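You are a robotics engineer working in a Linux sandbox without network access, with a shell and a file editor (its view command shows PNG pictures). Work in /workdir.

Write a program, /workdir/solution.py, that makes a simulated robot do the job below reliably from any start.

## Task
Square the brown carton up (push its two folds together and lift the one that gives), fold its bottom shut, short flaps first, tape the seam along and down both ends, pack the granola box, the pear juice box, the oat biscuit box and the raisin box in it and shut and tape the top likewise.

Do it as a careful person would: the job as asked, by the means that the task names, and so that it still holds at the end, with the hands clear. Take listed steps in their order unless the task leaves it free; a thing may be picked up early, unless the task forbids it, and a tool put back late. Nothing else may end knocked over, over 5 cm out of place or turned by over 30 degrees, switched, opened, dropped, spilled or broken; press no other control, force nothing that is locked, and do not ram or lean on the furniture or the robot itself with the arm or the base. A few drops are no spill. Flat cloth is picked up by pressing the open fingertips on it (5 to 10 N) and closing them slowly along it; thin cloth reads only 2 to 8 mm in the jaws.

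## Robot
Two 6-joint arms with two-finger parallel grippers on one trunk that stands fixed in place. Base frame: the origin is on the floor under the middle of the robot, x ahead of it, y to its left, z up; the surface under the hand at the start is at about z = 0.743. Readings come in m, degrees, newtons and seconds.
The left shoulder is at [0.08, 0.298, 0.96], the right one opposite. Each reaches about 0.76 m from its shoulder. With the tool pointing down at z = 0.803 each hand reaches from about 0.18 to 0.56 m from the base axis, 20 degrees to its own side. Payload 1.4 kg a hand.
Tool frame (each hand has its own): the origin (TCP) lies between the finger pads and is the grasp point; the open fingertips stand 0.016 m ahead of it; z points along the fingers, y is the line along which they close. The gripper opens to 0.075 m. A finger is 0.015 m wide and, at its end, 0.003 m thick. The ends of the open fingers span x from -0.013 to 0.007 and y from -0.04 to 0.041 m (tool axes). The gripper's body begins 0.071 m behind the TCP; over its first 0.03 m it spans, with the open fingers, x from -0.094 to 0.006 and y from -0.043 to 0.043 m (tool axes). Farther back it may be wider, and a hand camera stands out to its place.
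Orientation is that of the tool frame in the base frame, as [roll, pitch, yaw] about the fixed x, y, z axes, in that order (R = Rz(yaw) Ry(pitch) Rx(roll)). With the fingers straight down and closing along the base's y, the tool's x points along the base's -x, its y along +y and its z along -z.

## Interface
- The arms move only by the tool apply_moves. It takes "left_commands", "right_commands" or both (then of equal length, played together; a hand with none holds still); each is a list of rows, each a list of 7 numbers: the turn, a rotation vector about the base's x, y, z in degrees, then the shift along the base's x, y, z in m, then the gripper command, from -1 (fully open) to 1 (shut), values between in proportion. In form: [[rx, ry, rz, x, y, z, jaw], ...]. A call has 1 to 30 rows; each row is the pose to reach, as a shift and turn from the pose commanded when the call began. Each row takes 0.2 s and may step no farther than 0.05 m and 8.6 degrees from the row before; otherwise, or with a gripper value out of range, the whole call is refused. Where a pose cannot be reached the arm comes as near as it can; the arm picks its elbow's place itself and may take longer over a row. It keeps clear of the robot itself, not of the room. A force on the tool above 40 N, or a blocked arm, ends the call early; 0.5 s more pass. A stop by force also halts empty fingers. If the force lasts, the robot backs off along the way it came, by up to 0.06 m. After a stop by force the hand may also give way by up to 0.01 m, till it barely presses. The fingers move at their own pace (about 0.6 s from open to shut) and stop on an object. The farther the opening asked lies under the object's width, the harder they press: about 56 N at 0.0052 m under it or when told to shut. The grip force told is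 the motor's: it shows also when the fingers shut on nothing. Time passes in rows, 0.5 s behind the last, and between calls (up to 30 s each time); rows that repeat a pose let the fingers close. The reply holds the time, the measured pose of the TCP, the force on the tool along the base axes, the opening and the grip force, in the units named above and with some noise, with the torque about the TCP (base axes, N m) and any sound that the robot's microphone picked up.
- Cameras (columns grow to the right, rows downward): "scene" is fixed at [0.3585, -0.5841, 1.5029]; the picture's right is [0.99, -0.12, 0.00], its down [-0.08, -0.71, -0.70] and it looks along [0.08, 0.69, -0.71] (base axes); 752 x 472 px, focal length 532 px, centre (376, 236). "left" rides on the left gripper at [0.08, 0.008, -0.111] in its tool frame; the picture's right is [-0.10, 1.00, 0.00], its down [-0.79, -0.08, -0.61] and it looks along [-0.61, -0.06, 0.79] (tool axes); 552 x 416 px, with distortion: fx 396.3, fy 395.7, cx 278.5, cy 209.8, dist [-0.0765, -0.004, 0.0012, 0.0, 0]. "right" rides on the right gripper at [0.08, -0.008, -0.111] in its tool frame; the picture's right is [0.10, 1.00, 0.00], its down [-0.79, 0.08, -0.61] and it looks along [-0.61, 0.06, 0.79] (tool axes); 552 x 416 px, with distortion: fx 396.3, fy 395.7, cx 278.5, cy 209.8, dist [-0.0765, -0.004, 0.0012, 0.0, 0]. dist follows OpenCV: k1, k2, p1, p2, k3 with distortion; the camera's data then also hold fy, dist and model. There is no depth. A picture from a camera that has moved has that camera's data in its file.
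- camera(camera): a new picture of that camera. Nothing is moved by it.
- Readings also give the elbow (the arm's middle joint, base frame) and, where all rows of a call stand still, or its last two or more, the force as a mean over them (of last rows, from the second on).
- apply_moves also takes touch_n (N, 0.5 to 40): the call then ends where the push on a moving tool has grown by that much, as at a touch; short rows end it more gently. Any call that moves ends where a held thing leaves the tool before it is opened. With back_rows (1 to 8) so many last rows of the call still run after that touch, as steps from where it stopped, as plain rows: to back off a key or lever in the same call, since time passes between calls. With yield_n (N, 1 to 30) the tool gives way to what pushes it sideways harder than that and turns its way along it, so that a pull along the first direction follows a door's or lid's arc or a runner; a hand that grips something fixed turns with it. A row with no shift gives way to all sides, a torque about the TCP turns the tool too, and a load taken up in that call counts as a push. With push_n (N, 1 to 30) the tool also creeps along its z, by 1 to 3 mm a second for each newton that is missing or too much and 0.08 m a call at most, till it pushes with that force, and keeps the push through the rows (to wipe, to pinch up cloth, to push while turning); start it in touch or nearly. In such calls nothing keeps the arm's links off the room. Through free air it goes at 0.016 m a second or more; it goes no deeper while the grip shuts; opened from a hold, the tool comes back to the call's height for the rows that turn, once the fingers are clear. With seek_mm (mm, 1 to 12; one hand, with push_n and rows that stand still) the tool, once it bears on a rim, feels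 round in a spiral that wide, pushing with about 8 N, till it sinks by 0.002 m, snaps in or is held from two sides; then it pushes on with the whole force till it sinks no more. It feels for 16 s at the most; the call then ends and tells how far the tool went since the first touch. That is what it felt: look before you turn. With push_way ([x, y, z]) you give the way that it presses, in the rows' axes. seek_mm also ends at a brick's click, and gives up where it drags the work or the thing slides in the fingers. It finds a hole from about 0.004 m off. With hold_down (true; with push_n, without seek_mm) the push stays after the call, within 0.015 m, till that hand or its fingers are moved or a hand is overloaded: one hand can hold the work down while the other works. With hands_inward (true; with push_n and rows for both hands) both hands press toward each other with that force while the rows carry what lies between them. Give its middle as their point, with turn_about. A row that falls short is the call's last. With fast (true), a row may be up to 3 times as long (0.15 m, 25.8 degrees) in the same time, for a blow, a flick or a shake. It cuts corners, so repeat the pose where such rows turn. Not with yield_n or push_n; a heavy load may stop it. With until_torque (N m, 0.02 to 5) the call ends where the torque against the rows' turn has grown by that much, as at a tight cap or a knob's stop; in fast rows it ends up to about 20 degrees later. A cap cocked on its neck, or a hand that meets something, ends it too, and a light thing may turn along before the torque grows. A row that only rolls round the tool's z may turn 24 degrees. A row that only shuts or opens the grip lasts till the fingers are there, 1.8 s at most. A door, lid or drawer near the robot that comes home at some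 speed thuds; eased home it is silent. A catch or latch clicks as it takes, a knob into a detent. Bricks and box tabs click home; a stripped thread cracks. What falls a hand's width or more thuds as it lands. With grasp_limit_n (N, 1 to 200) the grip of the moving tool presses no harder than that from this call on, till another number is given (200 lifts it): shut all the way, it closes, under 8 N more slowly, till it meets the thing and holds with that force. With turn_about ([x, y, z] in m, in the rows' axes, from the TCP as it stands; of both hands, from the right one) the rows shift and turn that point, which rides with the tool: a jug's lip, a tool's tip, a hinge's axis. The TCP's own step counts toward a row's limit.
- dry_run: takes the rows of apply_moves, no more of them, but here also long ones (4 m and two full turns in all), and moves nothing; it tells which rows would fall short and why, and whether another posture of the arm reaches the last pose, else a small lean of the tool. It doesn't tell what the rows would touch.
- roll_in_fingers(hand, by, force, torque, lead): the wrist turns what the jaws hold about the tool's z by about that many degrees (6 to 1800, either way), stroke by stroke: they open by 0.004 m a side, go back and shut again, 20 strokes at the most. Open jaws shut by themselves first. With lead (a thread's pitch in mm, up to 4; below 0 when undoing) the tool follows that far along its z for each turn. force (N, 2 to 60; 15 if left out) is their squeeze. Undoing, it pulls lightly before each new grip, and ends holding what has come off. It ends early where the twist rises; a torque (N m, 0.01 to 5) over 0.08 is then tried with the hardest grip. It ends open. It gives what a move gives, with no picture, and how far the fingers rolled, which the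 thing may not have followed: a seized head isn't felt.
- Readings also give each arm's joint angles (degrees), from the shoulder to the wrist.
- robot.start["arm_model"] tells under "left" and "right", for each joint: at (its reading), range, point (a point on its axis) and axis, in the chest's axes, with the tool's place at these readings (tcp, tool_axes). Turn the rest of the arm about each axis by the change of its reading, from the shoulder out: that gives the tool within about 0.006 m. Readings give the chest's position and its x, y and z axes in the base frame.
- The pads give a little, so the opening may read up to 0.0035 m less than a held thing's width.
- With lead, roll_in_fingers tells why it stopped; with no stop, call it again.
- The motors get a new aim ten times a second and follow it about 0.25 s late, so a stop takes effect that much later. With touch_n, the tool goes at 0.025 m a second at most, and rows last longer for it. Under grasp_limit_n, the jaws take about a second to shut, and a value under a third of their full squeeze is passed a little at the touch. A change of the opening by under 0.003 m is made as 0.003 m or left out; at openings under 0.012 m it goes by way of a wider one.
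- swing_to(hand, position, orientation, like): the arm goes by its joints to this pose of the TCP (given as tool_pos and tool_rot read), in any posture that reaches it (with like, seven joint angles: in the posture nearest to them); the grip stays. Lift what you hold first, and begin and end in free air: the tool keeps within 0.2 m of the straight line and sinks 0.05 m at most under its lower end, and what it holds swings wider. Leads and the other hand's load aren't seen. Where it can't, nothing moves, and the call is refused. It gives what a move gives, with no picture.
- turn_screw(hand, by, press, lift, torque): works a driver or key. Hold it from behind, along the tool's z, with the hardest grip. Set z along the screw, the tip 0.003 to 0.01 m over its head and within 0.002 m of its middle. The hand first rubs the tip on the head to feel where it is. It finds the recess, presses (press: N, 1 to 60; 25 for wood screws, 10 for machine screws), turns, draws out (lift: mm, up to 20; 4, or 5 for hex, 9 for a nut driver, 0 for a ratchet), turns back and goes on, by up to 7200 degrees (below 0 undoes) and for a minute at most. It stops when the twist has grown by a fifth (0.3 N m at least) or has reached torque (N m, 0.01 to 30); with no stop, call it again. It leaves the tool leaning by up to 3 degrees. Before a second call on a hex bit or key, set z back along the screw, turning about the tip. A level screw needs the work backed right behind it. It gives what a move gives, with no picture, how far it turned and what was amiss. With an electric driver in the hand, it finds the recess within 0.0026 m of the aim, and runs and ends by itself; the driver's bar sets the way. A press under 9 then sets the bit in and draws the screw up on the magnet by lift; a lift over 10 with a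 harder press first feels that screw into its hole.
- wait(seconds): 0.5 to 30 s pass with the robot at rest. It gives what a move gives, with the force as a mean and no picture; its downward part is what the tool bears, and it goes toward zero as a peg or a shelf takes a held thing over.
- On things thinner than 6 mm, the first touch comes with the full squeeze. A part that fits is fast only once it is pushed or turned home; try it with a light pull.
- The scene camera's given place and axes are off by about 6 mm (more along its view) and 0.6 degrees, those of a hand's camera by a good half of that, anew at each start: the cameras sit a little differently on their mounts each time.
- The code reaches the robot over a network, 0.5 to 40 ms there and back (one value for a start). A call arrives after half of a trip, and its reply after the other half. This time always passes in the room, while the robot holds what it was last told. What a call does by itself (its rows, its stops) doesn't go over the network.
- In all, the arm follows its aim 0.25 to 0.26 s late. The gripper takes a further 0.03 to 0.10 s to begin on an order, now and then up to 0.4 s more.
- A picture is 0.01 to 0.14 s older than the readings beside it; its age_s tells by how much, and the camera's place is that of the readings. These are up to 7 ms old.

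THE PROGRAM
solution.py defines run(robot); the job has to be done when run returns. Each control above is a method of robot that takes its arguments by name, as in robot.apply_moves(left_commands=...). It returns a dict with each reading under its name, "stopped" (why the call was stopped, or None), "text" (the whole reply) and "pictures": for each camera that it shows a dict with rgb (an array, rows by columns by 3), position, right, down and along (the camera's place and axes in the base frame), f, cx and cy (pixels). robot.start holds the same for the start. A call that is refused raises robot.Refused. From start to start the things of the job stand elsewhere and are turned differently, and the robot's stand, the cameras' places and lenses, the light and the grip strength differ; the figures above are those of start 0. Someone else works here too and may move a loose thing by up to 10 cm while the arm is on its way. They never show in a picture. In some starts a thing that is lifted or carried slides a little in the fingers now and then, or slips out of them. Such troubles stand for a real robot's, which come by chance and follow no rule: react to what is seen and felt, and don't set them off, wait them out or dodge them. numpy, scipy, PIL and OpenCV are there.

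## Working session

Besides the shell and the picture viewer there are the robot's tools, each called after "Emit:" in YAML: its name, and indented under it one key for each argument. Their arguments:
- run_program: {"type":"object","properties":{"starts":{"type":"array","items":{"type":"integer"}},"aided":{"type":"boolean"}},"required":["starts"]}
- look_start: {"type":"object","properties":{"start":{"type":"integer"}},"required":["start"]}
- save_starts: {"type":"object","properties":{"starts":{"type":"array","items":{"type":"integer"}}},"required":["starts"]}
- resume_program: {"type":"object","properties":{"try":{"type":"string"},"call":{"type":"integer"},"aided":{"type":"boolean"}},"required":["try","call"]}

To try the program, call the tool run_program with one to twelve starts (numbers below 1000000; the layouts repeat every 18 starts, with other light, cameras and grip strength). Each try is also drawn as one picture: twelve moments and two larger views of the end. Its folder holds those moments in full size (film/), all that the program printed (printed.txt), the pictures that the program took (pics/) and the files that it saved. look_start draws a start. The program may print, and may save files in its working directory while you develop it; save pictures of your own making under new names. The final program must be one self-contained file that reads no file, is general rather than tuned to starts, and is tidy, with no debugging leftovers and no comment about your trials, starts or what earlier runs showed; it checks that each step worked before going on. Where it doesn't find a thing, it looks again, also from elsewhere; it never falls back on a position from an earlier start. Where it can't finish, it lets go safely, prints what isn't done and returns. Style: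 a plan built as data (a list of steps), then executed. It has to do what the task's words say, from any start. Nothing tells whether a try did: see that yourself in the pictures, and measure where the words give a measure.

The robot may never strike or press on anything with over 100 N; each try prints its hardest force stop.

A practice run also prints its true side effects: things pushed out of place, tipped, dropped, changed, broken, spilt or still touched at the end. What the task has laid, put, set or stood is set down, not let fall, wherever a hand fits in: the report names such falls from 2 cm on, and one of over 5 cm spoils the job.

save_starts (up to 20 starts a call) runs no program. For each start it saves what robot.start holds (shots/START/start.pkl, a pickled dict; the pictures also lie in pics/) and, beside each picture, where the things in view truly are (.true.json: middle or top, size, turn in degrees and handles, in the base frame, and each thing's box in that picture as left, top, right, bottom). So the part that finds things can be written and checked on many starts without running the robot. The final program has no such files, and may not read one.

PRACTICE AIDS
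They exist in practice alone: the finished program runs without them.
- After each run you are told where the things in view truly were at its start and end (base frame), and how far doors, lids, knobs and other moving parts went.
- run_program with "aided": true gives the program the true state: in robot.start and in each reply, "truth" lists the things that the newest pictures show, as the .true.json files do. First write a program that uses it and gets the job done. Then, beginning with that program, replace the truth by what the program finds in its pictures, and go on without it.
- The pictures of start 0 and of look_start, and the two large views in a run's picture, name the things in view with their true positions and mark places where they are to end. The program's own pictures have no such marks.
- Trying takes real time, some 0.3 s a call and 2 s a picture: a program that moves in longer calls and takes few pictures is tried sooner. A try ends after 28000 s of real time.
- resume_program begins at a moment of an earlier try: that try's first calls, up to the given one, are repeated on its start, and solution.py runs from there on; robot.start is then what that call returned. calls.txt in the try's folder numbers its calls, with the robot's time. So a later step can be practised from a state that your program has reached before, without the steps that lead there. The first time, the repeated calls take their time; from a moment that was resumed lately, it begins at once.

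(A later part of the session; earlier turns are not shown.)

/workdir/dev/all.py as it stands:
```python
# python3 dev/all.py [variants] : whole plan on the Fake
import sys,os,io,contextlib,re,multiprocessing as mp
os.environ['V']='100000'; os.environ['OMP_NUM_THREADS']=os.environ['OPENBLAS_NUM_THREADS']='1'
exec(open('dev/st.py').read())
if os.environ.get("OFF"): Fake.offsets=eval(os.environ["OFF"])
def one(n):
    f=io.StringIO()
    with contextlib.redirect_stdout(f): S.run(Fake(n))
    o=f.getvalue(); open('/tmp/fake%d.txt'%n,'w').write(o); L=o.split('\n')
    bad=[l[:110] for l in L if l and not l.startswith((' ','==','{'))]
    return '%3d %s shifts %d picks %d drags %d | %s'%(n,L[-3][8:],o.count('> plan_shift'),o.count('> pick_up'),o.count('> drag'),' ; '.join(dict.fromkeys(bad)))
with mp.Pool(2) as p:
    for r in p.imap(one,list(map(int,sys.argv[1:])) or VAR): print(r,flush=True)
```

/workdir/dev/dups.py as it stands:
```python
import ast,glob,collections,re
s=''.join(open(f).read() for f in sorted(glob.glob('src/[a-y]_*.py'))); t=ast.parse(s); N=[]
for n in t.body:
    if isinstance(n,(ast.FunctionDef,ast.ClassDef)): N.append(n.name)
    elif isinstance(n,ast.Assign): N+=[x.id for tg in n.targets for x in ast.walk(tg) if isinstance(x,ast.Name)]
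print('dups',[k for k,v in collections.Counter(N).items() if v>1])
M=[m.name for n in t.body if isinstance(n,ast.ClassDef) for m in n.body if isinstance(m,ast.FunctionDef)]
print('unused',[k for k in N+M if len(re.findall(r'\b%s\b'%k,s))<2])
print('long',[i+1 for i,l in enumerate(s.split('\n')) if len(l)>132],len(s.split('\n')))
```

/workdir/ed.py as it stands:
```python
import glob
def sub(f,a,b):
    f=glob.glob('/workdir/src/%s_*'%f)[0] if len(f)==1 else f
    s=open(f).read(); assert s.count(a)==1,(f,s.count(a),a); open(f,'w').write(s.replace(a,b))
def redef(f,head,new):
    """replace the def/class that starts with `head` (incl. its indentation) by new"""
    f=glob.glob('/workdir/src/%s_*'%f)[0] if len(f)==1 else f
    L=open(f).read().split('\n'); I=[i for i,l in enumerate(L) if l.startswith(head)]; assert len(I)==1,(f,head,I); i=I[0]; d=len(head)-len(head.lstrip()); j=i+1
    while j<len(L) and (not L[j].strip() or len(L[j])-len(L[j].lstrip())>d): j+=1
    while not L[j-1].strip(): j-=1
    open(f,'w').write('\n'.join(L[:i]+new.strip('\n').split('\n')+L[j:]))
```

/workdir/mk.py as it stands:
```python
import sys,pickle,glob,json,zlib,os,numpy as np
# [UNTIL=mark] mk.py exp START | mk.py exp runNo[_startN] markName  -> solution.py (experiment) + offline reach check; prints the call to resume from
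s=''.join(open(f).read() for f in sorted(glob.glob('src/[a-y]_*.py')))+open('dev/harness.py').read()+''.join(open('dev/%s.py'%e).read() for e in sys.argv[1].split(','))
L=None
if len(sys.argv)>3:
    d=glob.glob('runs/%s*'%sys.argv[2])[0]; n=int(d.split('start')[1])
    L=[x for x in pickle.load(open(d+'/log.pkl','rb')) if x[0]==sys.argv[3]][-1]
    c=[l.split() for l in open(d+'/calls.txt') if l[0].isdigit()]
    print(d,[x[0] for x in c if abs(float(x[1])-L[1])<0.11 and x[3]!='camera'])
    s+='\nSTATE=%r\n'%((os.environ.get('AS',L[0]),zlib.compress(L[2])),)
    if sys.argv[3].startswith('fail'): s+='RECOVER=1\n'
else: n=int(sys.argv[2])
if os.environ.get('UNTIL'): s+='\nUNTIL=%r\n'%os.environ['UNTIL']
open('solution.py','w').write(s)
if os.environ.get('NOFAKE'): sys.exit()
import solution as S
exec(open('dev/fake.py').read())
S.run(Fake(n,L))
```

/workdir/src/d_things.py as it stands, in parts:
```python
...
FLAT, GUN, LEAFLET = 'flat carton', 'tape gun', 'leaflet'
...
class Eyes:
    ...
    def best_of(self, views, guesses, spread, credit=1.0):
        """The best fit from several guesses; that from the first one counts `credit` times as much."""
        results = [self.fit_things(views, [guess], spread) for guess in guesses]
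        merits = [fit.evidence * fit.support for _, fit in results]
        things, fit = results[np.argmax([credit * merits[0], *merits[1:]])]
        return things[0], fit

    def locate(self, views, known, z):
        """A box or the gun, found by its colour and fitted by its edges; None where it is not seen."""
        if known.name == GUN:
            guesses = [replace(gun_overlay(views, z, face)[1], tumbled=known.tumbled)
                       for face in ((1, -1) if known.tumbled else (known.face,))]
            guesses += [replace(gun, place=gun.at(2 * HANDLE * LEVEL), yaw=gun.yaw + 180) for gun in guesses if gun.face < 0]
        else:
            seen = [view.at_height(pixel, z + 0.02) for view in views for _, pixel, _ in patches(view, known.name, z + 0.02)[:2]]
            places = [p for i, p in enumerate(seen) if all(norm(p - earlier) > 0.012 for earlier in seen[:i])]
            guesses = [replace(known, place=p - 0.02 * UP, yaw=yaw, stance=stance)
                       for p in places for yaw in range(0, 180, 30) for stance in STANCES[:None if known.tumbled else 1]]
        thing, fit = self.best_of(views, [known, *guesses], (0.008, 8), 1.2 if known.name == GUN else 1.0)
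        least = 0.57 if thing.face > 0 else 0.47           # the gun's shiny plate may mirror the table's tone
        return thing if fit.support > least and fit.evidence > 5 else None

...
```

```bash
cd /workdir; ls old | tail -20; wc -l src/*.py
```

```text
final_118.py
final_141.py
final_151.py
harness.py
mk.py
src1
src_119
src_122
src_135
src_139
src_151
   121 src/a_geometry.py
   414 src/b_arm.py
   200 src/c_view.py
   303 src/d_things.py
   114 src/e_carton.py
   148 src/f_bench.py
   108 src/g_shift.py
   173 src/h_square.py
   199 src/i_fold.py
   136 src/j_handle.py
   287 src/k_tape.py
   124 src/l_boxes.py
    73 src/m_station.py
   167 src/n_pack.py
   107 src/y_plan.py
  2674 total
```

```bash
cd /workdir && python3 - <<'E'
exec(open('ed.py').read())
sub('d',"""        thing, fit = self.best_of(views, [known, *guesses], (0.008, 8), 1.2 if known.name == GUN else 1.0)
""","""        credit = 1.0 if known.name != GUN else 1.2 if known.face > 0 else 1.5
        thing, fit = self.best_of(views, [known, *guesses], (0.008, 8), credit)
""")
E
python3 mk.py p 14; (time python3 dev/all.py 0 5) 2>&1 | tail -20; python3 dev/dups.py
```

```text
kinematics ok, cpu 24
  0 end 985.8 cpu 22 shifts 6 picks 9 drags 0 | 
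  5 end 1026.2 cpu 27 shifts 6 picks 9 drags 1 | 

real	0m27.792s
user	0m48.776s
sys	0m0.582s
dups []
unused []
long [] 2676
```

```bash
cd /workdir && cat src/[a-y]_*.py > solution.py && cp solution.py old/final_158.py && rm -rf old/src_158 && cp -r src old/src_158 && python3 -c "import ast;ast.parse(open('solution.py').read());import solution" && wc solution.py
```

```text
  2675  16978 138379 solution.py
```

Emit:
run_program:
  starts: [262,263,264,265,266,267,268,269,270,271,272,273]

```text
start 262: the program ran to its end; ended at 1294 s after 655 calls; force stops 0; side effects: none; picture: runs/158_start262/film.png
truly, at the start (base frame, m): brown carton middle [0.364, -0.276, 0.733], turned -94.0 degrees; granola box middle [0.351, -0.088, 0.75], turned 98.0 degrees; brown carton inside top [0.32, -0.273, 0.82], turned -94.0 degrees; pear juice box middle [0.283, 0.075, 0.75], turned -99.0 degrees; oat biscuit box middle [0.392, 0.126, 0.747], turned 177.0 degrees; raisin box middle [0.532, 0.096, 0.744], turned -110.0 degrees; brown carton left wall middle [0.367, -0.241, 0.74], turned to 2.0 degrees (shut 90.0, open 0.0); brown carton back wall middle [0.354, -0.445, 0.743], turned to 178.0 degrees (shut 90.0, open 0.0); brown carton front top flap middle [0.458, -0.282, 0.733], turned to 0.0 degrees (shut 90.0, open 0.0); brown carton left top flap middle [0.456, -0.246, 0.74], turned to 0.0 degrees (shut 90.0, open 0.0); brown carton back top flap middle [0.447, -0.451, 0.743], turned to 0.0 degrees (shut 90.0, open 0.0); brown carton front bottom flap middle [0.271, -0.27, 0.733], turned to 0.0 degrees (shut 90.0, open 0.0); brown carton left bottom flap middle [0.277, -0.235, 0.74], turned to 0.0 degrees (shut 90.0, open 0.0); brown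 carton right wall middle [0.352, -0.481, 0.736], turned to 2.0 degrees (shut 90.0, open 0.0); brown carton back bottom flap middle [0.26, -0.439, 0.743], turned to 0.0 degrees (shut 90.0, open 0.0); leaflet middle [0.737, -0.384, 0.864], turned -94.0 degrees
truly, at the end (base frame, m): brown carton middle [0.489, -0.088, 0.784], turned -44.0 degrees; brown carton back wall middle [0.37, -0.214, 0.784], turned to 90.3 degrees (shut 90.0, open 0.0); brown carton back top flap middle [0.4, -0.183, 0.834], turned to 90.2 degrees (shut 90.0, open 0.0); red tape gun middle [0.351, -0.72, 0.761], turned 8.0 degrees
truly, parts that move: brown carton left wall turns from 90 (shut) to 0 (open) degrees: 2 at the start, 2 to 132.5 on the way, 89.7 at the end; brown carton back wall turns from 90 (shut) to 0 (open) degrees: 178 at the start, 47.5 to 178 on the way, 90.3 at the end; brown carton front top flap turns from 90 (shut) to 0 (open) degrees: 0 at the start, -7.7 to 90.3 on the way, 90.2 at the end; brown carton left top flap turns from 90 (shut) to 0 (open) degrees: 0 at the start, -0.4 to 106.9 on the way, 90 at the end; brown carton back top flap turns from 90 (shut) to 0 (open) degrees: 0 at the start, -1.7 to 90.3 on the way, 90.2 at the end; brown carton front bottom flap turns from 90 (shut) to 0 (open) degrees: 0 at the start, -0.8 to 90.3 on the way, 90 at the end; brown carton left bottom flap turns from 90 (shut) to 0 (open) degrees: 0 at the start, -0.2 to 107.2 on the way, 89.7 at the end; brown carton right wall turns from 90 (shut) to 0 (open) degrees: 2 at the start, 2 to 90 on the way, 89.7 at the end
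tape the bottom: the tape has torn on the way
pack a box: the raisin box has been moved

start 263: the program ran to its end; ended at 1948 s after 1022 calls; force stops 0; side effects: none; picture: runs/158_start263/film.png
truly, at the start (base frame, m): brown carton middle [0.353, -0.127, 0.748], turned -149.0 degrees; granola box middle [0.69, 0.018, 0.764], turned 14.0 degrees; brown carton inside top [0.33, -0.088, 0.835], turned -149.0 degrees; pear juice box middle [0.363, 0.12, 0.764], turned -122.0 degrees; oat biscuit box middle [0.633, -0.072, 0.761], turned -38.0 degrees; raisin box middle [0.49, 0.172, 0.758], turned -73.0 degrees; brown carton left wall middle [0.383, -0.108, 0.755], turned to 2.0 degrees (shut 90.0, open 0.0); brown carton back wall middle [0.208, -0.215, 0.758], turned to 178.0 degrees (shut 90.0, open 0.0); brown carton front bottom flap middle [0.304, -0.046, 0.748], turned to 0.0 degrees (shut 90.0, open 0.0); brown carton front top flap middle [0.402, -0.207, 0.748], turned to 0.0 degrees (shut 90.0, open 0.0); brown carton left bottom flap middle [0.336, -0.031, 0.755], turned to 0.0 degrees (shut 90.0, open 0.0); brown carton left top flap middle [0.43, -0.185, 0.755], turned to 0.0 degrees (shut 90.0, open 0.0); brown carton back bottom flap middle [0.159, -0.135, 0.758], turned to 0.0 degrees (shut 90.0, open 0.0); brown carton back top flap middle [0.257, -0.295, 0.758], turned to 0.0 degrees (shut 90.0, open 0.0); leaflet middle [0.538, -0.354, 0.879], turned -135.0 degrees
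truly, at the end (base frame, m): brown carton middle [0.464, 0.105, 0.798], turned -27.0 degrees; red tape gun middle [0.191, -0.577, 0.775], turned -10.0 degrees; leaflet middle [0.542, -0.357, 0.879], turned -136.0 degrees
truly, parts that move: brown carton left wall turns from 90 (shut) to 0 (open) degrees: 2 at the start, 2 to 135 on the way, 89.8 at the end; brown carton back wall turns from 90 (shut) to 0 (open) degrees: 178 at the start, 45 to 178 on the way, 90.2 at the end; brown carton front bottom flap turns from 90 (shut) to 0 (open) degrees: 0 at the start, -3 to 90.3 on the way, 90 at the end; brown carton front top flap turns from 90 (shut) to 0 (open) degrees: 0 at the start, -8.1 to 90.3 on the way, 90.3 at the end; brown carton left bottom flap turns from 90 (shut) to 0 (open) degrees: 0 at the start, -0.3 to 106.2 on the way, 89.7 at the end; brown carton left top flap turns from 90 (shut) to 0 (open) degrees: 0 at the start, -0.3 to 106.4 on the way, 90 at the end; brown carton back bottom flap turns from 90 (shut) to 0 (open) degrees: 0 at the start, -7.8 to 90.3 on the way, 90 at the end; brown carton back top flap turns from 90 (shut) to 0 (open) degrees: 0 at the start, -0.6 to 90.3 on the way, 90.2 at the end
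square the carton up: there is no way to slide the carton
square the carton up: the carton does not get to where there is room
pack a box: the arms have stopped: stopped in row 5 (left hand): the held thing left the tool; the commanded pose is now the measured one

start 264: the program ran to its end; ended at 1227 s after 618 calls; force stops 0; side effects: none; picture: runs/158_start264/film.png
truly, at the start (base frame, m): brown carton middle [0.495, -0.036, 0.746], turned -62.0 degrees; granola box middle [0.345, 0.218, 0.762], turned -9.0 degrees; brown carton inside top [0.456, -0.058, 0.833], turned -62.0 degrees; pear juice box middle [0.446, 0.39, 0.762], turned 91.0 degrees; oat biscuit box middle [0.566, 0.263, 0.759], turned -65.0 degrees; raisin box middle [0.481, 0.158, 0.756], turned 22.0 degrees; brown carton left bottom flap middle [0.4, -0.048, 0.753], turned to 0.0 degrees (shut 90.0, open 0.0); brown carton front bottom flap middle [0.413, -0.081, 0.746], turned to 0.0 degrees (shut 90.0, open 0.0); brown carton left wall middle [0.479, -0.006, 0.753], turned to 2.0 degrees (shut 90.0, open 0.0); brown carton back bottom flap middle [0.494, -0.231, 0.756], turned to 0.0 degrees (shut 90.0, open 0.0); brown carton left top flap middle [0.558, 0.037, 0.753], turned to 0.0 degrees (shut 90.0, open 0.0); brown carton front top flap middle [0.578, 0.008, 0.746], turned to 0.0 degrees (shut 90.0, open 0.0); brown carton right bottom flap middle [0.514, -0.26, 0.749], turned to -0.0 degrees (shut 90.0, open 0.0); brown carton back wall middle [0.576, -0.186, 0.756], turned to 178.0 degrees (shut 90.0, open 0.0); brown carton right wall middle [0.593, -0.217, 0.749], turned to 2.0 degrees (shut 90.0, open 0.0)
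truly, at the end (base frame, m): brown carton middle [0.49, -0.091, 0.797], turned -45.0 degrees; brown carton back wall middle [0.368, -0.215, 0.797], turned to 90.2 degrees (shut 90.0, open 0.0); brown carton back top flap middle [0.398, -0.184, 0.847], turned to 90.2 degrees (shut 90.0, open 0.0)
truly, parts that move: brown carton left bottom flap turns from 90 (shut) to 0 (open) degrees: 0 at the start, 0 to 106.2 on the way, 89.7 at the end; brown carton front bottom flap turns from 90 (shut) to 0 (open) degrees: 0 at the start, -1.5 to 90.3 on the way, 90 at the end; brown carton left wall turns from 90 (shut) to 0 (open) degrees: 2 at the start, 2 to 135 on the way, 89.8 at the end; brown carton back bottom flap turns from 90 (shut) to 0 (open) degrees: 0 at the start, -9.3 to 90.3 on the way, 90 at the end; brown carton left top flap turns from 90 (shut) to 0 (open) degrees: 0 at the start, 0 to 106 on the way, 90 at the end; brown carton front top flap turns from 90 (shut) to 0 (open) degrees: 0 at the start, -8.9 to 90.3 on the way, 90.3 at the end; brown carton right bottom flap turns from 90 (shut) to 0 (open) degrees: -0 at the start, -0.3 to 106 on the way, 89.7 at the end; brown carton back wall turns from 90 (shut) to 0 (open) degrees: 178 at the start, 45 to 178 on the way, 90.2 at the end

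start 265: the program ran to its end; ended at 1133 s after 590 calls; force stops 0; side effects: none; picture: runs/158_start265/film.png
truly, at the start (base frame, m): brown carton middle [0.49, -0.171, 0.736], turned -110.0 degrees; granola box middle [0.317, 0.078, 0.752], turned 130.0 degrees; brown carton inside top [0.448, -0.156, 0.823], turned -110.0 degrees; pear juice box middle [0.561, 0.255, 0.752], turned -98.0 degrees; oat biscuit box middle [0.454, 0.033, 0.749], turned -169.0 degrees; raisin box middle [0.366, 0.197, 0.746], turned 85.0 degrees; brown carton front bottom flap middle [0.402, -0.139, 0.736], turned to 0.0 degrees (shut 90.0, open 0.0); brown carton left bottom flap middle [0.417, -0.107, 0.743], turned to 0.0 degrees (shut 90.0, open 0.0); brown carton back bottom flap middle [0.344, -0.299, 0.746], turned to 0.0 degrees (shut 90.0, open 0.0); brown carton right bottom flap middle [0.336, -0.333, 0.739], turned to -0.0 degrees (shut 90.0, open 0.0); brown carton left wall middle [0.502, -0.137, 0.743], turned to 2.0 degrees (shut 90.0, open 0.0); brown carton back wall middle [0.433, -0.331, 0.746], turned to 178.0 degrees (shut 90.0, open 0.0); brown carton right wall middle [0.421, -0.364, 0.739], turned to 2.0 degrees (shut 90.0, open 0.0); brown carton left top flap middle [0.586, -0.168, 0.743], turned to 0.0 degrees (shut 90.0, open 0.0); brown carton front top flap middle [0.578, -0.202, 0.736], turned to 0.0 degrees (shut 90.0, open 0.0); brown carton back top flap middle [0.521, -0.362, 0.746], turned to 0.0 degrees (shut 90.0, open 0.0)
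truly, at the end (base frame, m): brown carton middle [0.485, -0.091, 0.787], turned -44.0 degrees; brown carton back wall middle [0.364, -0.216, 0.787], turned to 90.3 degrees (shut 90.0, open 0.0); brown carton back top flap middle [0.394, -0.185, 0.837], turned to 90.2 degrees (shut 90.0, open 0.0)
truly, parts that move: brown carton front bottom flap turns from 90 (shut) to 0 (open) degrees: 0 at the start, 0 to 90.3 on the way, 90 at the end; brown carton left bottom flap turns from 90 (shut) to 0 (open) degrees: 0 at the start, -0.4 to 106.9 on the way, 89.7 at the end; brown carton back bottom flap turns from 90 (shut) to 0 (open) degrees: 0 at the start, -8.6 to 90.3 on the way, 90 at the end; brown carton right bottom flap turns from 90 (shut) to 0 (open) degrees: -0 at the start, -0 to 107.7 on the way, 89.7 at the end; brown carton left wall turns from 90 (shut) to 0 (open) degrees: 2 at the start, 2 to 135 on the way, 89.7 at the end; brown carton back wall turns from 90 (shut) to 0 (open) degrees: 178 at the start, 45 to 178 on the way, 90.3 at the end; brown carton right wall turns from 90 (shut) to 0 (open) degrees: 2 at the start, 2 to 135 on the way, 89.7 at the end; brown carton left top flap turns from 90 (shut) to 0 (open) degrees: 0 at the start, 0 to 107.3 on the way, 90 at the end
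square the carton up: the oat biscuit box has been moved

start 266: the program ran to its end; ended at 1269 s after 668 calls; force stops 0; side effects: none; picture: runs/158_start266/film.png
truly, at the start (base frame, m): brown carton middle [0.406, -0.132, 0.738], turned -104.0 degrees; granola box middle [0.365, 0.134, 0.754], turned 25.0 degrees; brown carton inside top [0.362, -0.121, 0.825], turned -104.0 degrees; pear juice box middle [0.308, 0.313, 0.754], turned 147.0 degrees; oat biscuit box middle [0.606, 0.206, 0.751], turned 83.0 degrees; raisin box middle [0.521, 0.278, 0.748], turned 93.0 degrees; brown carton left bottom flap middle [0.327, -0.076, 0.745], turned to 0.0 degrees (shut 90.0, open 0.0); brown carton front bottom flap middle [0.315, -0.109, 0.738], turned to 0.0 degrees (shut 90.0, open 0.0); brown carton left wall middle [0.414, -0.098, 0.745], turned to 2.0 degrees (shut 90.0, open 0.0); brown carton back bottom flap middle [0.272, -0.274, 0.748], turned to 0.0 degrees (shut 90.0, open 0.0); brown carton left top flap middle [0.502, -0.121, 0.745], turned to 0.0 degrees (shut 90.0, open 0.0); brown carton back wall middle [0.363, -0.297, 0.748], turned to 178.0 degrees (shut 90.0, open 0.0); brown carton front top flap middle [0.497, -0.156, 0.738], turned to 0.0 degrees (shut 90.0, open 0.0); brown carton right bottom flap middle [0.267, -0.309, 0.741], turned to -0.0 degrees (shut 90.0, open 0.0); brown carton right wall middle [0.354, -0.331, 0.741], turned to 2.0 degrees (shut 90.0, open 0.0); brown carton back top flap middle [0.454, -0.32, 0.748], turned to 0.0 degrees (shut 90.0, open 0.0)
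truly, at the end (base frame, m): brown carton middle [0.484, -0.092, 0.789], turned -43.0 degrees; brown carton back wall middle [0.366, -0.22, 0.789], turned to 90.3 degrees (shut 90.0, open 0.0); brown carton back top flap middle [0.395, -0.188, 0.839], turned to 90.2 degrees (shut 90.0, open 0.0)
truly, parts that move: brown carton left bottom flap turns from 90 (shut) to 0 (open) degrees: 0 at the start, -0.2 to 106.1 on the way, 89.7 at the end; brown carton front bottom flap turns from 90 (shut) to 0 (open) degrees: 0 at the start, 0 to 90.3 on the way, 90 at the end; brown carton left wall turns from 90 (shut) to 0 (open) degrees: 2 at the start, 2 to 135 on the way, 89.7 at the end; brown carton back bottom flap turns from 90 (shut) to 0 (open) degrees: 0 at the start, -8.7 to 90.3 on the way, 90 at the end; brown carton left top flap turns from 90 (shut) to 0 (open) degrees: 0 at the start, 0 to 106.6 on the way, 89.9 at the end; brown carton back wall turns from 90 (shut) to 0 (open) degrees: 178 at the start, 45 to 178 on the way, 90.3 at the end; brown carton front top flap turns from 90 (shut) to 0 (open) degrees: 0 at the start, -6 to 90.3 on the way, 89.7 at the end; brown carton right bottom flap turns from 90 (shut) to 0 (open) degrees: -0 at the start, -0 to 106.6 on the way, 89.7 at the end
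tape the top: the arms have stopped: stopped in row 6 (right hand): the held thing left the tool; the commanded pose is now the measured one

start 267: the program ran to its end; ended at 1701 s after 935 calls; force stops 0; side effects: none; picture: runs/158_start267/film.png
truly, at the start (base frame, m): brown carton middle [0.414, -0.29, 0.735], turned -107.0 degrees; granola box middle [0.372, 0.104, 0.752], turned -128.0 degrees; brown carton inside top [0.372, -0.277, 0.822], turned -107.0 degrees; pear juice box middle [0.508, 0.049, 0.752], turned -3.0 degrees; oat biscuit box middle [0.449, -0.043, 0.749], turned 84.0 degrees; raisin box middle [0.619, 0.014, 0.746], turned -147.0 degrees; brown carton left bottom flap middle [0.339, -0.23, 0.742], turned to 0.0 degrees (shut 90.0, open 0.0); brown carton front bottom flap middle [0.325, -0.262, 0.735], turned to 0.0 degrees (shut 90.0, open 0.0); brown carton left wall middle [0.425, -0.257, 0.742], turned to 2.0 degrees (shut 90.0, open 0.0); brown carton back bottom flap middle [0.274, -0.425, 0.745], turned to 0.0 degrees (shut 90.0, open 0.0); brown carton left top flap middle [0.511, -0.283, 0.742], turned to 0.0 degrees (shut 90.0, open 0.0); brown carton back wall middle [0.364, -0.452, 0.745], turned to 178.0 degrees (shut 90.0, open 0.0); brown carton front top flap middle [0.504, -0.318, 0.735], turned to 0.0 degrees (shut 90.0, open 0.0); brown carton right bottom flap middle [0.268, -0.459, 0.738], turned to -0.0 degrees (shut 90.0, open 0.0); brown carton right wall middle [0.354, -0.486, 0.738], turned to 2.0 degrees (shut 90.0, open 0.0); brown carton back top flap middle [0.454, -0.48, 0.745], turned to 0.0 degrees (shut 90.0, open 0.0)
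truly, at the end (base frame, m): brown carton middle [0.488, -0.088, 0.786], turned -43.0 degrees; red tape gun middle [0.32, -0.68, 0.763], turned -4.0 degrees; brown carton back wall middle [0.369, -0.214, 0.786], turned to 90.1 degrees (shut 90.0, open 0.0); brown carton back top flap middle [0.398, -0.183, 0.836], turned to 90.2 degrees (shut 90.0, open 0.0)
truly, parts that move: brown carton left bottom flap turns from 90 (shut) to 0 (open) degrees: 0 at the start, -1 to 107.3 on the way, 89.7 at the end; brown carton front bottom flap turns from 90 (shut) to 0 (open) degrees: 0 at the start, 0 to 90.3 on the way, 90 at the end; brown carton left wall turns from 90 (shut) to 0 (open) degrees: 2 at the start, 2 to 135 on the way, 89.9 at the end; brown carton back bottom flap turns from 90 (shut) to 0 (open) degrees: 0 at the start, -8.4 to 90.3 on the way, 90 at the end; brown carton left top flap turns from 90 (shut) to 0 (open) degrees: 0 at the start, 0 to 107 on the way, 89.9 at the end; brown carton back wall turns from 90 (shut) to 0 (open) degrees: 178 at the start, 45 to 178 on the way, 90.1 at the end; brown carton front top flap turns from 90 (shut) to 0 (open) degrees: 0 at the start, -7.6 to 90.3 on the way, 90.1 at the end; brown carton right bottom flap turns from 90 (shut) to 0 (open) degrees: -0 at the start, -0.1 to 106.4 on the way, 89.7 at the end
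tape the bottom: the tape gun sits askew in the jaws
tape the bottom: the arms have stopped: stopped in row 1 (right hand): the held thing left the tool; the commanded pose is now the measured one

start 268: the program ran to its end; ended at 1334 s after 876 calls; force stops 0; side effects: bp juice on the floor; bp juice was dropped, not set down; picture: runs/158_start268/film.png
truly, at the start (base frame, m): brown carton middle [0.392, -0.254, 0.737], turned -106.0 degrees; granola box middle [0.434, -0.025, 0.753], turned -29.0 degrees; brown carton inside top [0.349, -0.242, 0.824], turned -106.0 degrees; pear juice box middle [0.485, 0.136, 0.753], turned 18.0 degrees; oat biscuit box middle [0.655, 0.053, 0.75], turned -11.0 degrees; raisin box middle [0.586, -0.114, 0.747], turned 112.0 degrees; brown carton left bottom flap middle [0.314, -0.196, 0.744], turned to 0.0 degrees (shut 90.0, open 0.0); brown carton front bottom flap middle [0.301, -0.228, 0.737], turned to 0.0 degrees (shut 90.0, open 0.0); brown carton left wall middle [0.401, -0.22, 0.744], turned to 2.0 degrees (shut 90.0, open 0.0); brown carton back bottom flap middle [0.255, -0.392, 0.747], turned to 0.0 degrees (shut 90.0, open 0.0); brown carton back wall middle [0.346, -0.417, 0.747], turned to 178.0 degrees (shut 90.0, open 0.0); brown carton left top flap middle [0.488, -0.244, 0.744], turned to 0.0 degrees (shut 90.0, open 0.0); brown carton front top flap middle [0.482, -0.279, 0.737], turned to 0.0 degrees (shut 90.0, open 0.0); brown carton back top flap middle [0.436, -0.443, 0.747], turned to 0.0 degrees (shut 90.0, open 0.0)
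truly, at the end (base frame, m): brown carton middle [0.475, -0.129, 0.788], turned -129.0 degrees; granola box middle [0.348, 0.074, 0.753], turned 54.0 degrees; pear juice box middle [0.441, 0.282, 0.02], turned -19.0 degrees; oat biscuit box middle [0.603, 0.117, 0.75], turned 3.0 degrees; raisin box middle [0.417, -0.124, 0.754], turned 49.0 degrees; brown carton right top flap middle [0.33, -0.168, 0.878], turned to -0.0 degrees (shut 90.0, open 0.0); brown carton right wall middle [0.33, -0.168, 0.788], turned to 89.8 degrees (shut 90.0, open 0.0)
truly, parts that move: brown carton left bottom flap turns from 90 (shut) to 0 (open) degrees: 0 at the start, -0.3 to 106.8 on the way, 89.8 at the end; brown carton front bottom flap turns from 90 (shut) to 0 (open) degrees: 0 at the start, 0 to 90.3 on the way, 90.1 at the end; brown carton left wall turns from 90 (shut) to 0 (open) degrees: 2 at the start, 2 to 135 on the way, 89.8 at the end; brown carton back bottom flap turns from 90 (shut) to 0 (open) degrees: 0 at the start, -8.7 to 90.3 on the way, 90.1 at the end; brown carton back wall turns from 90 (shut) to 0 (open) degrees: 178 at the start, 45 to 178 on the way, 90.2 at the end; brown carton left top flap turns from 90 (shut) to 0 (open) degrees: 0 at the start, 0 to 0.2 on the way, 0.2 at the end; brown carton front top flap turns from 90 (shut) to 0 (open) degrees: 0 at the start, -7.1 to 9.9 on the way, 1.3 at the end; brown carton back top flap turns from 90 (shut) to 0 (open) degrees: 0 at the start, -1.1 to 7.3 on the way, 1 at the end
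square the carton up: the oat biscuit box does not sit in the jaws
square the carton up: the oat biscuit box has been moved
pack a box: the arms have stopped: stopped in row 9 (left hand): the held thing left the tool; the commanded pose is now the measured one
pack a box: the pear juice box is not found
pack a box: the pear juice box is not found
pack a box: the pear juice box is not found
pack a box: the pear juice box is not found
pack a box: the pear juice box is not found
pack a box: the pear juice box is not found
pack a box: the pear juice box is not found
pack a box: the pear juice box is not found
pack a box: the pear juice box is not found
Not done: pack a box; pack a box; pack a box; fold the short top flaps; fold the long top flaps; tape the top; put the tape gun back

start 269: the program ran to its end; ended at 1305 s after 683 calls; force stops 0; side effects: none; picture: runs/158_start269/film.png
truly, at the start (base frame, m): brown carton middle [0.381, -0.224, 0.75], turned -114.0 degrees; granola box middle [0.347, 0.036, 0.766], turned -151.0 degrees; brown carton inside top [0.34, -0.206, 0.837], turned -114.0 degrees; pear juice box middle [0.59, 0.128, 0.766], turned 142.0 degrees; oat biscuit box middle [0.556, -0.1, 0.763], turned -27.0 degrees; raisin box middle [0.64, -0.013, 0.76], turned -157.0 degrees; brown carton back wall middle [0.312, -0.379, 0.76], turned to 178.0 degrees (shut 90.0, open 0.0); brown carton back bottom flap middle [0.226, -0.341, 0.76], turned to 0.0 degrees (shut 90.0, open 0.0); brown carton left wall middle [0.395, -0.192, 0.757], turned to 2.0 degrees (shut 90.0, open 0.0); brown carton front bottom flap middle [0.295, -0.186, 0.75], turned to 0.0 degrees (shut 90.0, open 0.0); brown carton left bottom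 flap middle [0.313, -0.155, 0.757], turned to 0.0 degrees (shut 90.0, open 0.0); brown carton back top flap middle [0.398, -0.417, 0.76], turned to 0.0 degrees (shut 90.0, open 0.0); brown carton front top flap middle [0.466, -0.262, 0.75], turned to 0.0 degrees (shut 90.0, open 0.0); brown carton left top flap middle [0.477, -0.228, 0.757], turned to 0.0 degrees (shut 90.0, open 0.0); leaflet middle [0.605, -0.444, 0.881], turned -128.0 degrees; red tape gun middle [0.108, -0.58, 0.777], turned -55.0 degrees
truly, at the end (base frame, m): brown carton middle [0.486, -0.018, 0.801], turned -46.0 degrees; red tape gun middle [0.119, -0.582, 0.777], turned -61.0 degrees; brown carton back wall middle [0.361, -0.138, 0.801], turned to 90.1 degrees (shut 90.0, open 0.0)
truly, parts that move: brown carton back wall turns from 90 (shut) to 0 (open) degrees: 178 at the start, 45 to 178 on the way, 90.1 at the end; brown carton back bottom flap turns from 90 (shut) to 0 (open) degrees: 0 at the start, -8.8 to 90.3 on the way, 90 at the end; brown carton left wall turns from 90 (shut) to 0 (open) degrees: 2 at the start, 2 to 135 on the way, 89.9 at the end; brown carton front bottom flap turns from 90 (shut) to 0 (open) degrees: 0 at the start, -3.1 to 90.3 on the way, 90 at the end; brown carton left bottom flap turns from 90 (shut) to 0 (open) degrees: 0 at the start, -0.5 to 106.9 on the way, 89.7 at the end; brown carton back top flap turns from 90 (shut) to 0 (open) degrees: 0 at the start, -0.2 to 90.3 on the way, 90.2 at the end; brown carton front top flap turns from 90 (shut) to 0 (open) degrees: 0 at the start, -6.7 to 90.3 on the way, 90.3 at the end; brown carton left top flap turns from 90 (shut) to 0 (open) degrees: 0 at the start, -1.3 to 106.4 on the way,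 90 at the end

start 270: the program ran to its end; ended at 1319 s after 684 calls; force stops 0; side effects: none; picture: runs/158_start270/film.png
truly, at the start (base frame, m): brown carton middle [0.381, 0.049, 0.748], turned -70.0 degrees; granola box middle [0.296, 0.315, 0.764], turned -62.0 degrees; brown carton inside top [0.339, 0.034, 0.835], turned -70.0 degrees; pear juice box middle [0.433, 0.293, 0.764], turned -133.0 degrees; oat biscuit box middle [0.577, 0.228, 0.761], turned -107.0 degrees; raisin box middle [0.52, 0.382, 0.758], turned -83.0 degrees; brown carton left bottom flap middle [0.284, 0.051, 0.755], turned to 0.0 degrees (shut 90.0, open 0.0); brown carton front bottom flap middle [0.293, 0.017, 0.748], turned to 0.0 degrees (shut 90.0, open 0.0); brown carton left wall middle [0.369, 0.082, 0.755], turned to 2.0 degrees (shut 90.0, open 0.0); brown carton back bottom flap middle [0.351, -0.143, 0.758], turned to 0.0 degrees (shut 90.0, open 0.0); brown carton back wall middle [0.439, -0.11, 0.758], turned to 178.0 degrees (shut 90.0, open 0.0); brown carton left top flap middle [0.453, 0.113, 0.755], turned to 0.0 degrees (shut 90.0, open 0.0); brown carton right bottom flap middle [0.367, -0.174, 0.751], turned to -0.0 degrees (shut 90.0, open 0.0); brown carton front top flap middle [0.469, 0.081, 0.748], turned to 0.0 degrees (shut 90.0, open 0.0); brown carton right wall middle [0.451, -0.144, 0.751], turned to 2.0 degrees (shut 90.0, open 0.0); brown carton back top flap middle [0.527, -0.078, 0.758], turned to 0.0 degrees (shut 90.0, open 0.0)
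truly, at the end (base frame, m): brown carton middle [0.477, -0.094, 0.799], turned -43.0 degrees; brown carton back wall middle [0.36, -0.222, 0.799], turned to 90.6 degrees (shut 90.0, open 0.0); brown carton back top flap middle [0.39, -0.191, 0.849], turned to 90.2 degrees (shut 90.0, open 0.0); brown carton right top flap middle [0.476, -0.212, 0.845], turned to 90.0 degrees (shut 90.0, open 0.0)
truly, parts that move: brown carton left bottom flap turns from 90 (shut) to 0 (open) degrees: 0 at the start, -0.3 to 106.6 on the way, 89.7 at the end; brown carton front bottom flap turns from 90 (shut) to 0 (open) degrees: 0 at the start, -1 to 90.3 on the way, 90 at the end; brown carton left wall turns from 90 (shut) to 0 (open) degrees: 2 at the start, 2 to 135 on the way, 89.4 at the end; brown carton back bottom flap turns from 90 (shut) to 0 (open) degrees: 0 at the start, -8.2 to 90.3 on the way, 90 at the end; brown carton back wall turns from 90 (shut) to 0 (open) degrees: 178 at the start, 45 to 178 on the way, 90.6 at the end; brown carton left top flap turns from 90 (shut) to 0 (open) degrees: 0 at the start, 0 to 106.5 on the way, 90 at the end; brown carton right bottom flap turns from 90 (shut) to 0 (open) degrees: -0 at the start, -0 to 106.9 on the way, 89.7 at the end; brown carton front top flap turns from 90 (shut) to 0 (open) degrees: 0 at the start, -8.8 to 90.3 on the way, 90.2 at the end
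pack a box: the oat biscuit box does not sit in the jaws

start 271: the program ran to its end; ended at 1325 s after 703 calls; force stops 1, the hardest at 40 N; side effects: bp juice broken; picture: runs/158_start271/film.png
truly, at the start (base frame, m): brown carton middle [0.386, -0.292, 0.746], turned -124.0 degrees; granola box middle [0.249, -0.106, 0.763], turned 20.0 degrees; brown carton inside top [0.349, -0.267, 0.833], turned -124.0 degrees; pear juice box middle [0.316, 0.097, 0.763], turned 77.0 degrees; oat biscuit box middle [0.469, -0.095, 0.76], turned 1.0 degrees; raisin box middle [0.493, 0.137, 0.757], turned 176.0 degrees; brown carton back bottom flap middle [0.213, -0.381, 0.756], turned to 0.0 degrees (shut 90.0, open 0.0); brown carton front bottom flap middle [0.308, -0.24, 0.746], turned to 0.0 degrees (shut 90.0, open 0.0); brown carton left bottom flap middle [0.331, -0.213, 0.753], turned to 0.0 degrees (shut 90.0, open 0.0); brown carton back wall middle [0.291, -0.433, 0.756], turned to 178.0 degrees (shut 90.0, open 0.0); brown carton left wall middle [0.406, -0.263, 0.753], turned to 2.0 degrees (shut 90.0, open 0.0); brown carton back top flap middle [0.369, -0.486, 0.756], turned to 0.0 degrees (shut 90.0, open 0.0); brown carton front top flap middle [0.464, -0.345, 0.746], turned to 0.0 degrees (shut 90.0, open 0.0); brown carton left top flap middle [0.48, -0.313, 0.753], turned to 0.0 degrees (shut 90.0, open 0.0); leaflet middle [0.676, -0.353, 0.877], turned -96.0 degrees; red tape gun middle [0.291, -0.7, 0.774], turned 2.0 degrees
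truly, at the end (base frame, m): brown carton middle [0.457, -0.096, 0.797], turned -49.0 degrees; brown carton back wall middle [0.325, -0.209, 0.797], turned to 89.8 degrees (shut 90.0, open 0.0); brown carton back top flap middle [0.357, -0.181, 0.848], turned to 90.1 degrees (shut 90.0, open 0.0); red tape gun middle [0.298, -0.696, 0.774], turned 1.0 degrees; brown carton right top flap middle [0.442, -0.212, 0.844], turned to 89.8 degrees (shut 90.0, open 0.0); brown carton left top flap middle [0.339, -0.093, 0.844], turned to 89.8 degrees (shut 90.0, open 0.0)
truly, parts that move: brown carton back bottom flap turns from 90 (shut) to 0 (open) degrees: 0 at the start, -8.3 to 90.3 on the way, 89.8 at the end; brown carton front bottom flap turns from 90 (shut) to 0 (open) degrees: 0 at the start, 0 to 90.3 on the way, 89.9 at the end; brown carton left bottom flap turns from 90 (shut) to 0 (open) degrees: 0 at the start, -0.4 to 106.8 on the way, 89.7 at the end; brown carton back wall turns from 90 (shut) to 0 (open) degrees: 178 at the start, 45 to 178 on the way, 89.8 at the end; brown carton left wall turns from 90 (shut) to 0 (open) degrees: 2 at the start, 2 to 135 on the way, 90.2 at the end; brown carton back top flap turns from 90 (shut) to 0 (open) degrees: 0 at the start, -1.3 to 90.3 on the way, 90.1 at the end; brown carton front top flap turns from 90 (shut) to 0 (open) degrees: 0 at the start, -7.9 to 90.3 on the way, 90 at the end; brown carton left top flap turns from 90 (shut) to 0 (open) degrees: 0 at the start, -0.1 to 107 on the way, 89.8 at the end
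square the carton up: the arms have stopped: stopped in row 11 (left hand): the force on the tool passed its limit at 40 N (the readings are from after the stop); the commanded pose is now the measured one

start 272: the program ran to its end; ended at 1241 s after 653 calls; force stops 0; side effects: none; picture: runs/158_start272/film.png
truly, at the start (base frame, m): brown carton middle [0.471, -0.153, 0.744], turned -104.0 degrees; granola box middle [0.475, 0.088, 0.76], turned 45.0 degrees; brown carton inside top [0.428, -0.142, 0.831], turned -104.0 degrees; pear juice box middle [0.465, 0.225, 0.76], turned -29.0 degrees; oat biscuit box middle [0.628, 0.03, 0.757], turned 21.0 degrees; raisin box middle [0.616, 0.146, 0.754], turned 98.0 degrees; brown carton left bottom flap middle [0.392, -0.098, 0.751], turned to 0.0 degrees (shut 90.0, open 0.0); brown carton front bottom flap middle [0.38, -0.131, 0.744], turned to 0.0 degrees (shut 90.0, open 0.0); brown carton back bottom flap middle [0.34, -0.296, 0.754], turned to 0.0 degrees (shut 90.0, open 0.0); brown carton left wall middle [0.48, -0.119, 0.751], turned to 2.0 degrees (shut 90.0, open 0.0); brown carton right bottom flap middle [0.335, -0.331, 0.747], turned to -0.0 degrees (shut 90.0, open 0.0); brown carton back wall middle [0.431, -0.318, 0.754], turned to 178.0 degrees (shut 90.0, open 0.0); brown carton right wall middle [0.423, -0.352, 0.747], turned to 2.0 degrees (shut 90.0, open 0.0); brown carton left top flap middle [0.567, -0.14, 0.751], turned to 0.0 degrees (shut 90.0, open 0.0); brown carton front top flap middle [0.562, -0.175, 0.744], turned to 0.0 degrees (shut 90.0, open 0.0); brown carton back top flap middle [0.522, -0.34, 0.754], turned to 0.0 degrees (shut 90.0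, open 0.0)
truly, at the end (base frame, m): brown carton middle [0.49, -0.097, 0.795], turned -50.0 degrees; brown carton back wall middle [0.358, -0.209, 0.795], turned to 90.2 degrees (shut 90.0, open 0.0); brown carton back top flap middle [0.391, -0.181, 0.845], turned to 90.2 degrees (shut 90.0, open 0.0); brown carton right top flap middle [0.475, -0.213, 0.841], turned to 89.9 degrees (shut 90.0, open 0.0)
truly, parts that move: brown carton left bottom flap turns from 90 (shut) to 0 (open) degrees: 0 at the start, -0.8 to 107 on the way, 89.7 at the end; brown carton front bottom flap turns from 90 (shut) to 0 (open) degrees: 0 at the start, -1.2 to 90.3 on the way, 90 at the end; brown carton back bottom flap turns from 90 (shut) to 0 (open) degrees: 0 at the start, -8.2 to 90.3 on the way, 90 at the end; brown carton left wall turns from 90 (shut) to 0 (open) degrees: 2 at the start, 2 to 133.7 on the way, 89.8 at the end; brown carton right bottom flap turns from 90 (shut) to 0 (open) degrees: -0 at the start, -0 to 106.8 on the way, 89.7 at the end; brown carton back wall turns from 90 (shut) to 0 (open) degrees: 178 at the start, 46.3 to 178 on the way, 90.2 at the end; brown carton right wall turns from 90 (shut) to 0 (open) degrees: 2 at the start, 2 to 133.7 on the way, 89.8 at the end; brown carton left top flap turns from 90 (shut) to 0 (open) degrees: 0 at the start, 0 to 107 on the way, 89.9 at the end

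start 273: the program ran to its end; ended at 1467 s after 813 calls; force stops 0; side effects: none; picture: runs/158_start273/film.png
truly, at the start (base frame, m): brown carton middle [0.467, -0.284, 0.739], turned -100.0 degrees; granola box middle [0.412, -0.008, 0.756], turned 172.0 degrees; brown carton inside top [0.423, -0.276, 0.826], turned -100.0 degrees; pear juice box middle [0.474, 0.119, 0.756], turned -103.0 degrees; oat biscuit box middle [0.646, -0.093, 0.753], turned 170.0 degrees; raisin box middle [0.539, -0.097, 0.75], turned -91.0 degrees; brown carton left bottom flap middle [0.384, -0.234, 0.746], turned to 0.0 degrees (shut 90.0, open 0.0); brown carton front bottom flap middle [0.374, -0.268, 0.739], turned to 0.0 degrees (shut 90.0, open 0.0); brown carton left wall middle [0.473, -0.249, 0.746], turned to 2.0 degrees (shut 90.0, open 0.0); brown carton back bottom flap middle [0.345, -0.435, 0.749], turned to 0.0 degrees (shut 90.0, open 0.0); brown carton back wall middle [0.438, -0.451, 0.749], turned to 178.0 degrees (shut 90.0, open 0.0); brown carton left top flap middle [0.561, -0.265, 0.746], turned to 0.0 degrees (shut 90.0, open 0.0); brown carton front top flap middle [0.559, -0.3, 0.739], turned to 0.0 degrees (shut 90.0, open 0.0); brown carton back top flap middle [0.53, -0.468, 0.749], turned to 0.0 degrees (shut 90.0, open 0.0)
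truly, at the end (base frame, m): brown carton middle [0.495, -0.093, 0.79], turned -46.0 degrees; brown carton back wall middle [0.37, -0.214, 0.79], turned to 90.2 degrees (shut 90.0, open 0.0); brown carton back top flap middle [0.401, -0.184, 0.841], turned to 90.2 degrees (shut 90.0, open 0.0)
truly, parts that move: brown carton left bottom flap turns from 90 (shut) to 0 (open) degrees: 0 at the start, -0.6 to 106.3 on the way, 89.7 at the end; brown carton front bottom flap turns from 90 (shut) to 0 (open) degrees: 0 at the start, -0.5 to 90.3 on the way, 90 at the end; brown carton left wall turns from 90 (shut) to 0 (open) degrees: 2 at the start, 2 to 135 on the way, 89.8 at the end; brown carton back bottom flap turns from 90 (shut) to 0 (open) degrees: 0 at the start, -8.6 to 90.3 on the way, 90 at the end; brown carton back wall turns from 90 (shut) to 0 (open) degrees: 178 at the start, 45 to 178 on the way, 90.2 at the end; brown carton left top flap turns from 90 (shut) to 0 (open) degrees: 0 at the start, 0 to 106.6 on the way, 89.9 at the end; brown carton front top flap turns from 90 (shut) to 0 (open) degrees: 0 at the start, -9 to 90.3 on the way, 90 at the end; brown carton back top flap turns from 90 (shut) to 0 (open) degrees: 0 at the start, -0.9 to 90.3 on the way, 90.2 at the end
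square the carton up: the granola box does not sit in the jaws
square the carton up: the granola box has been moved
```

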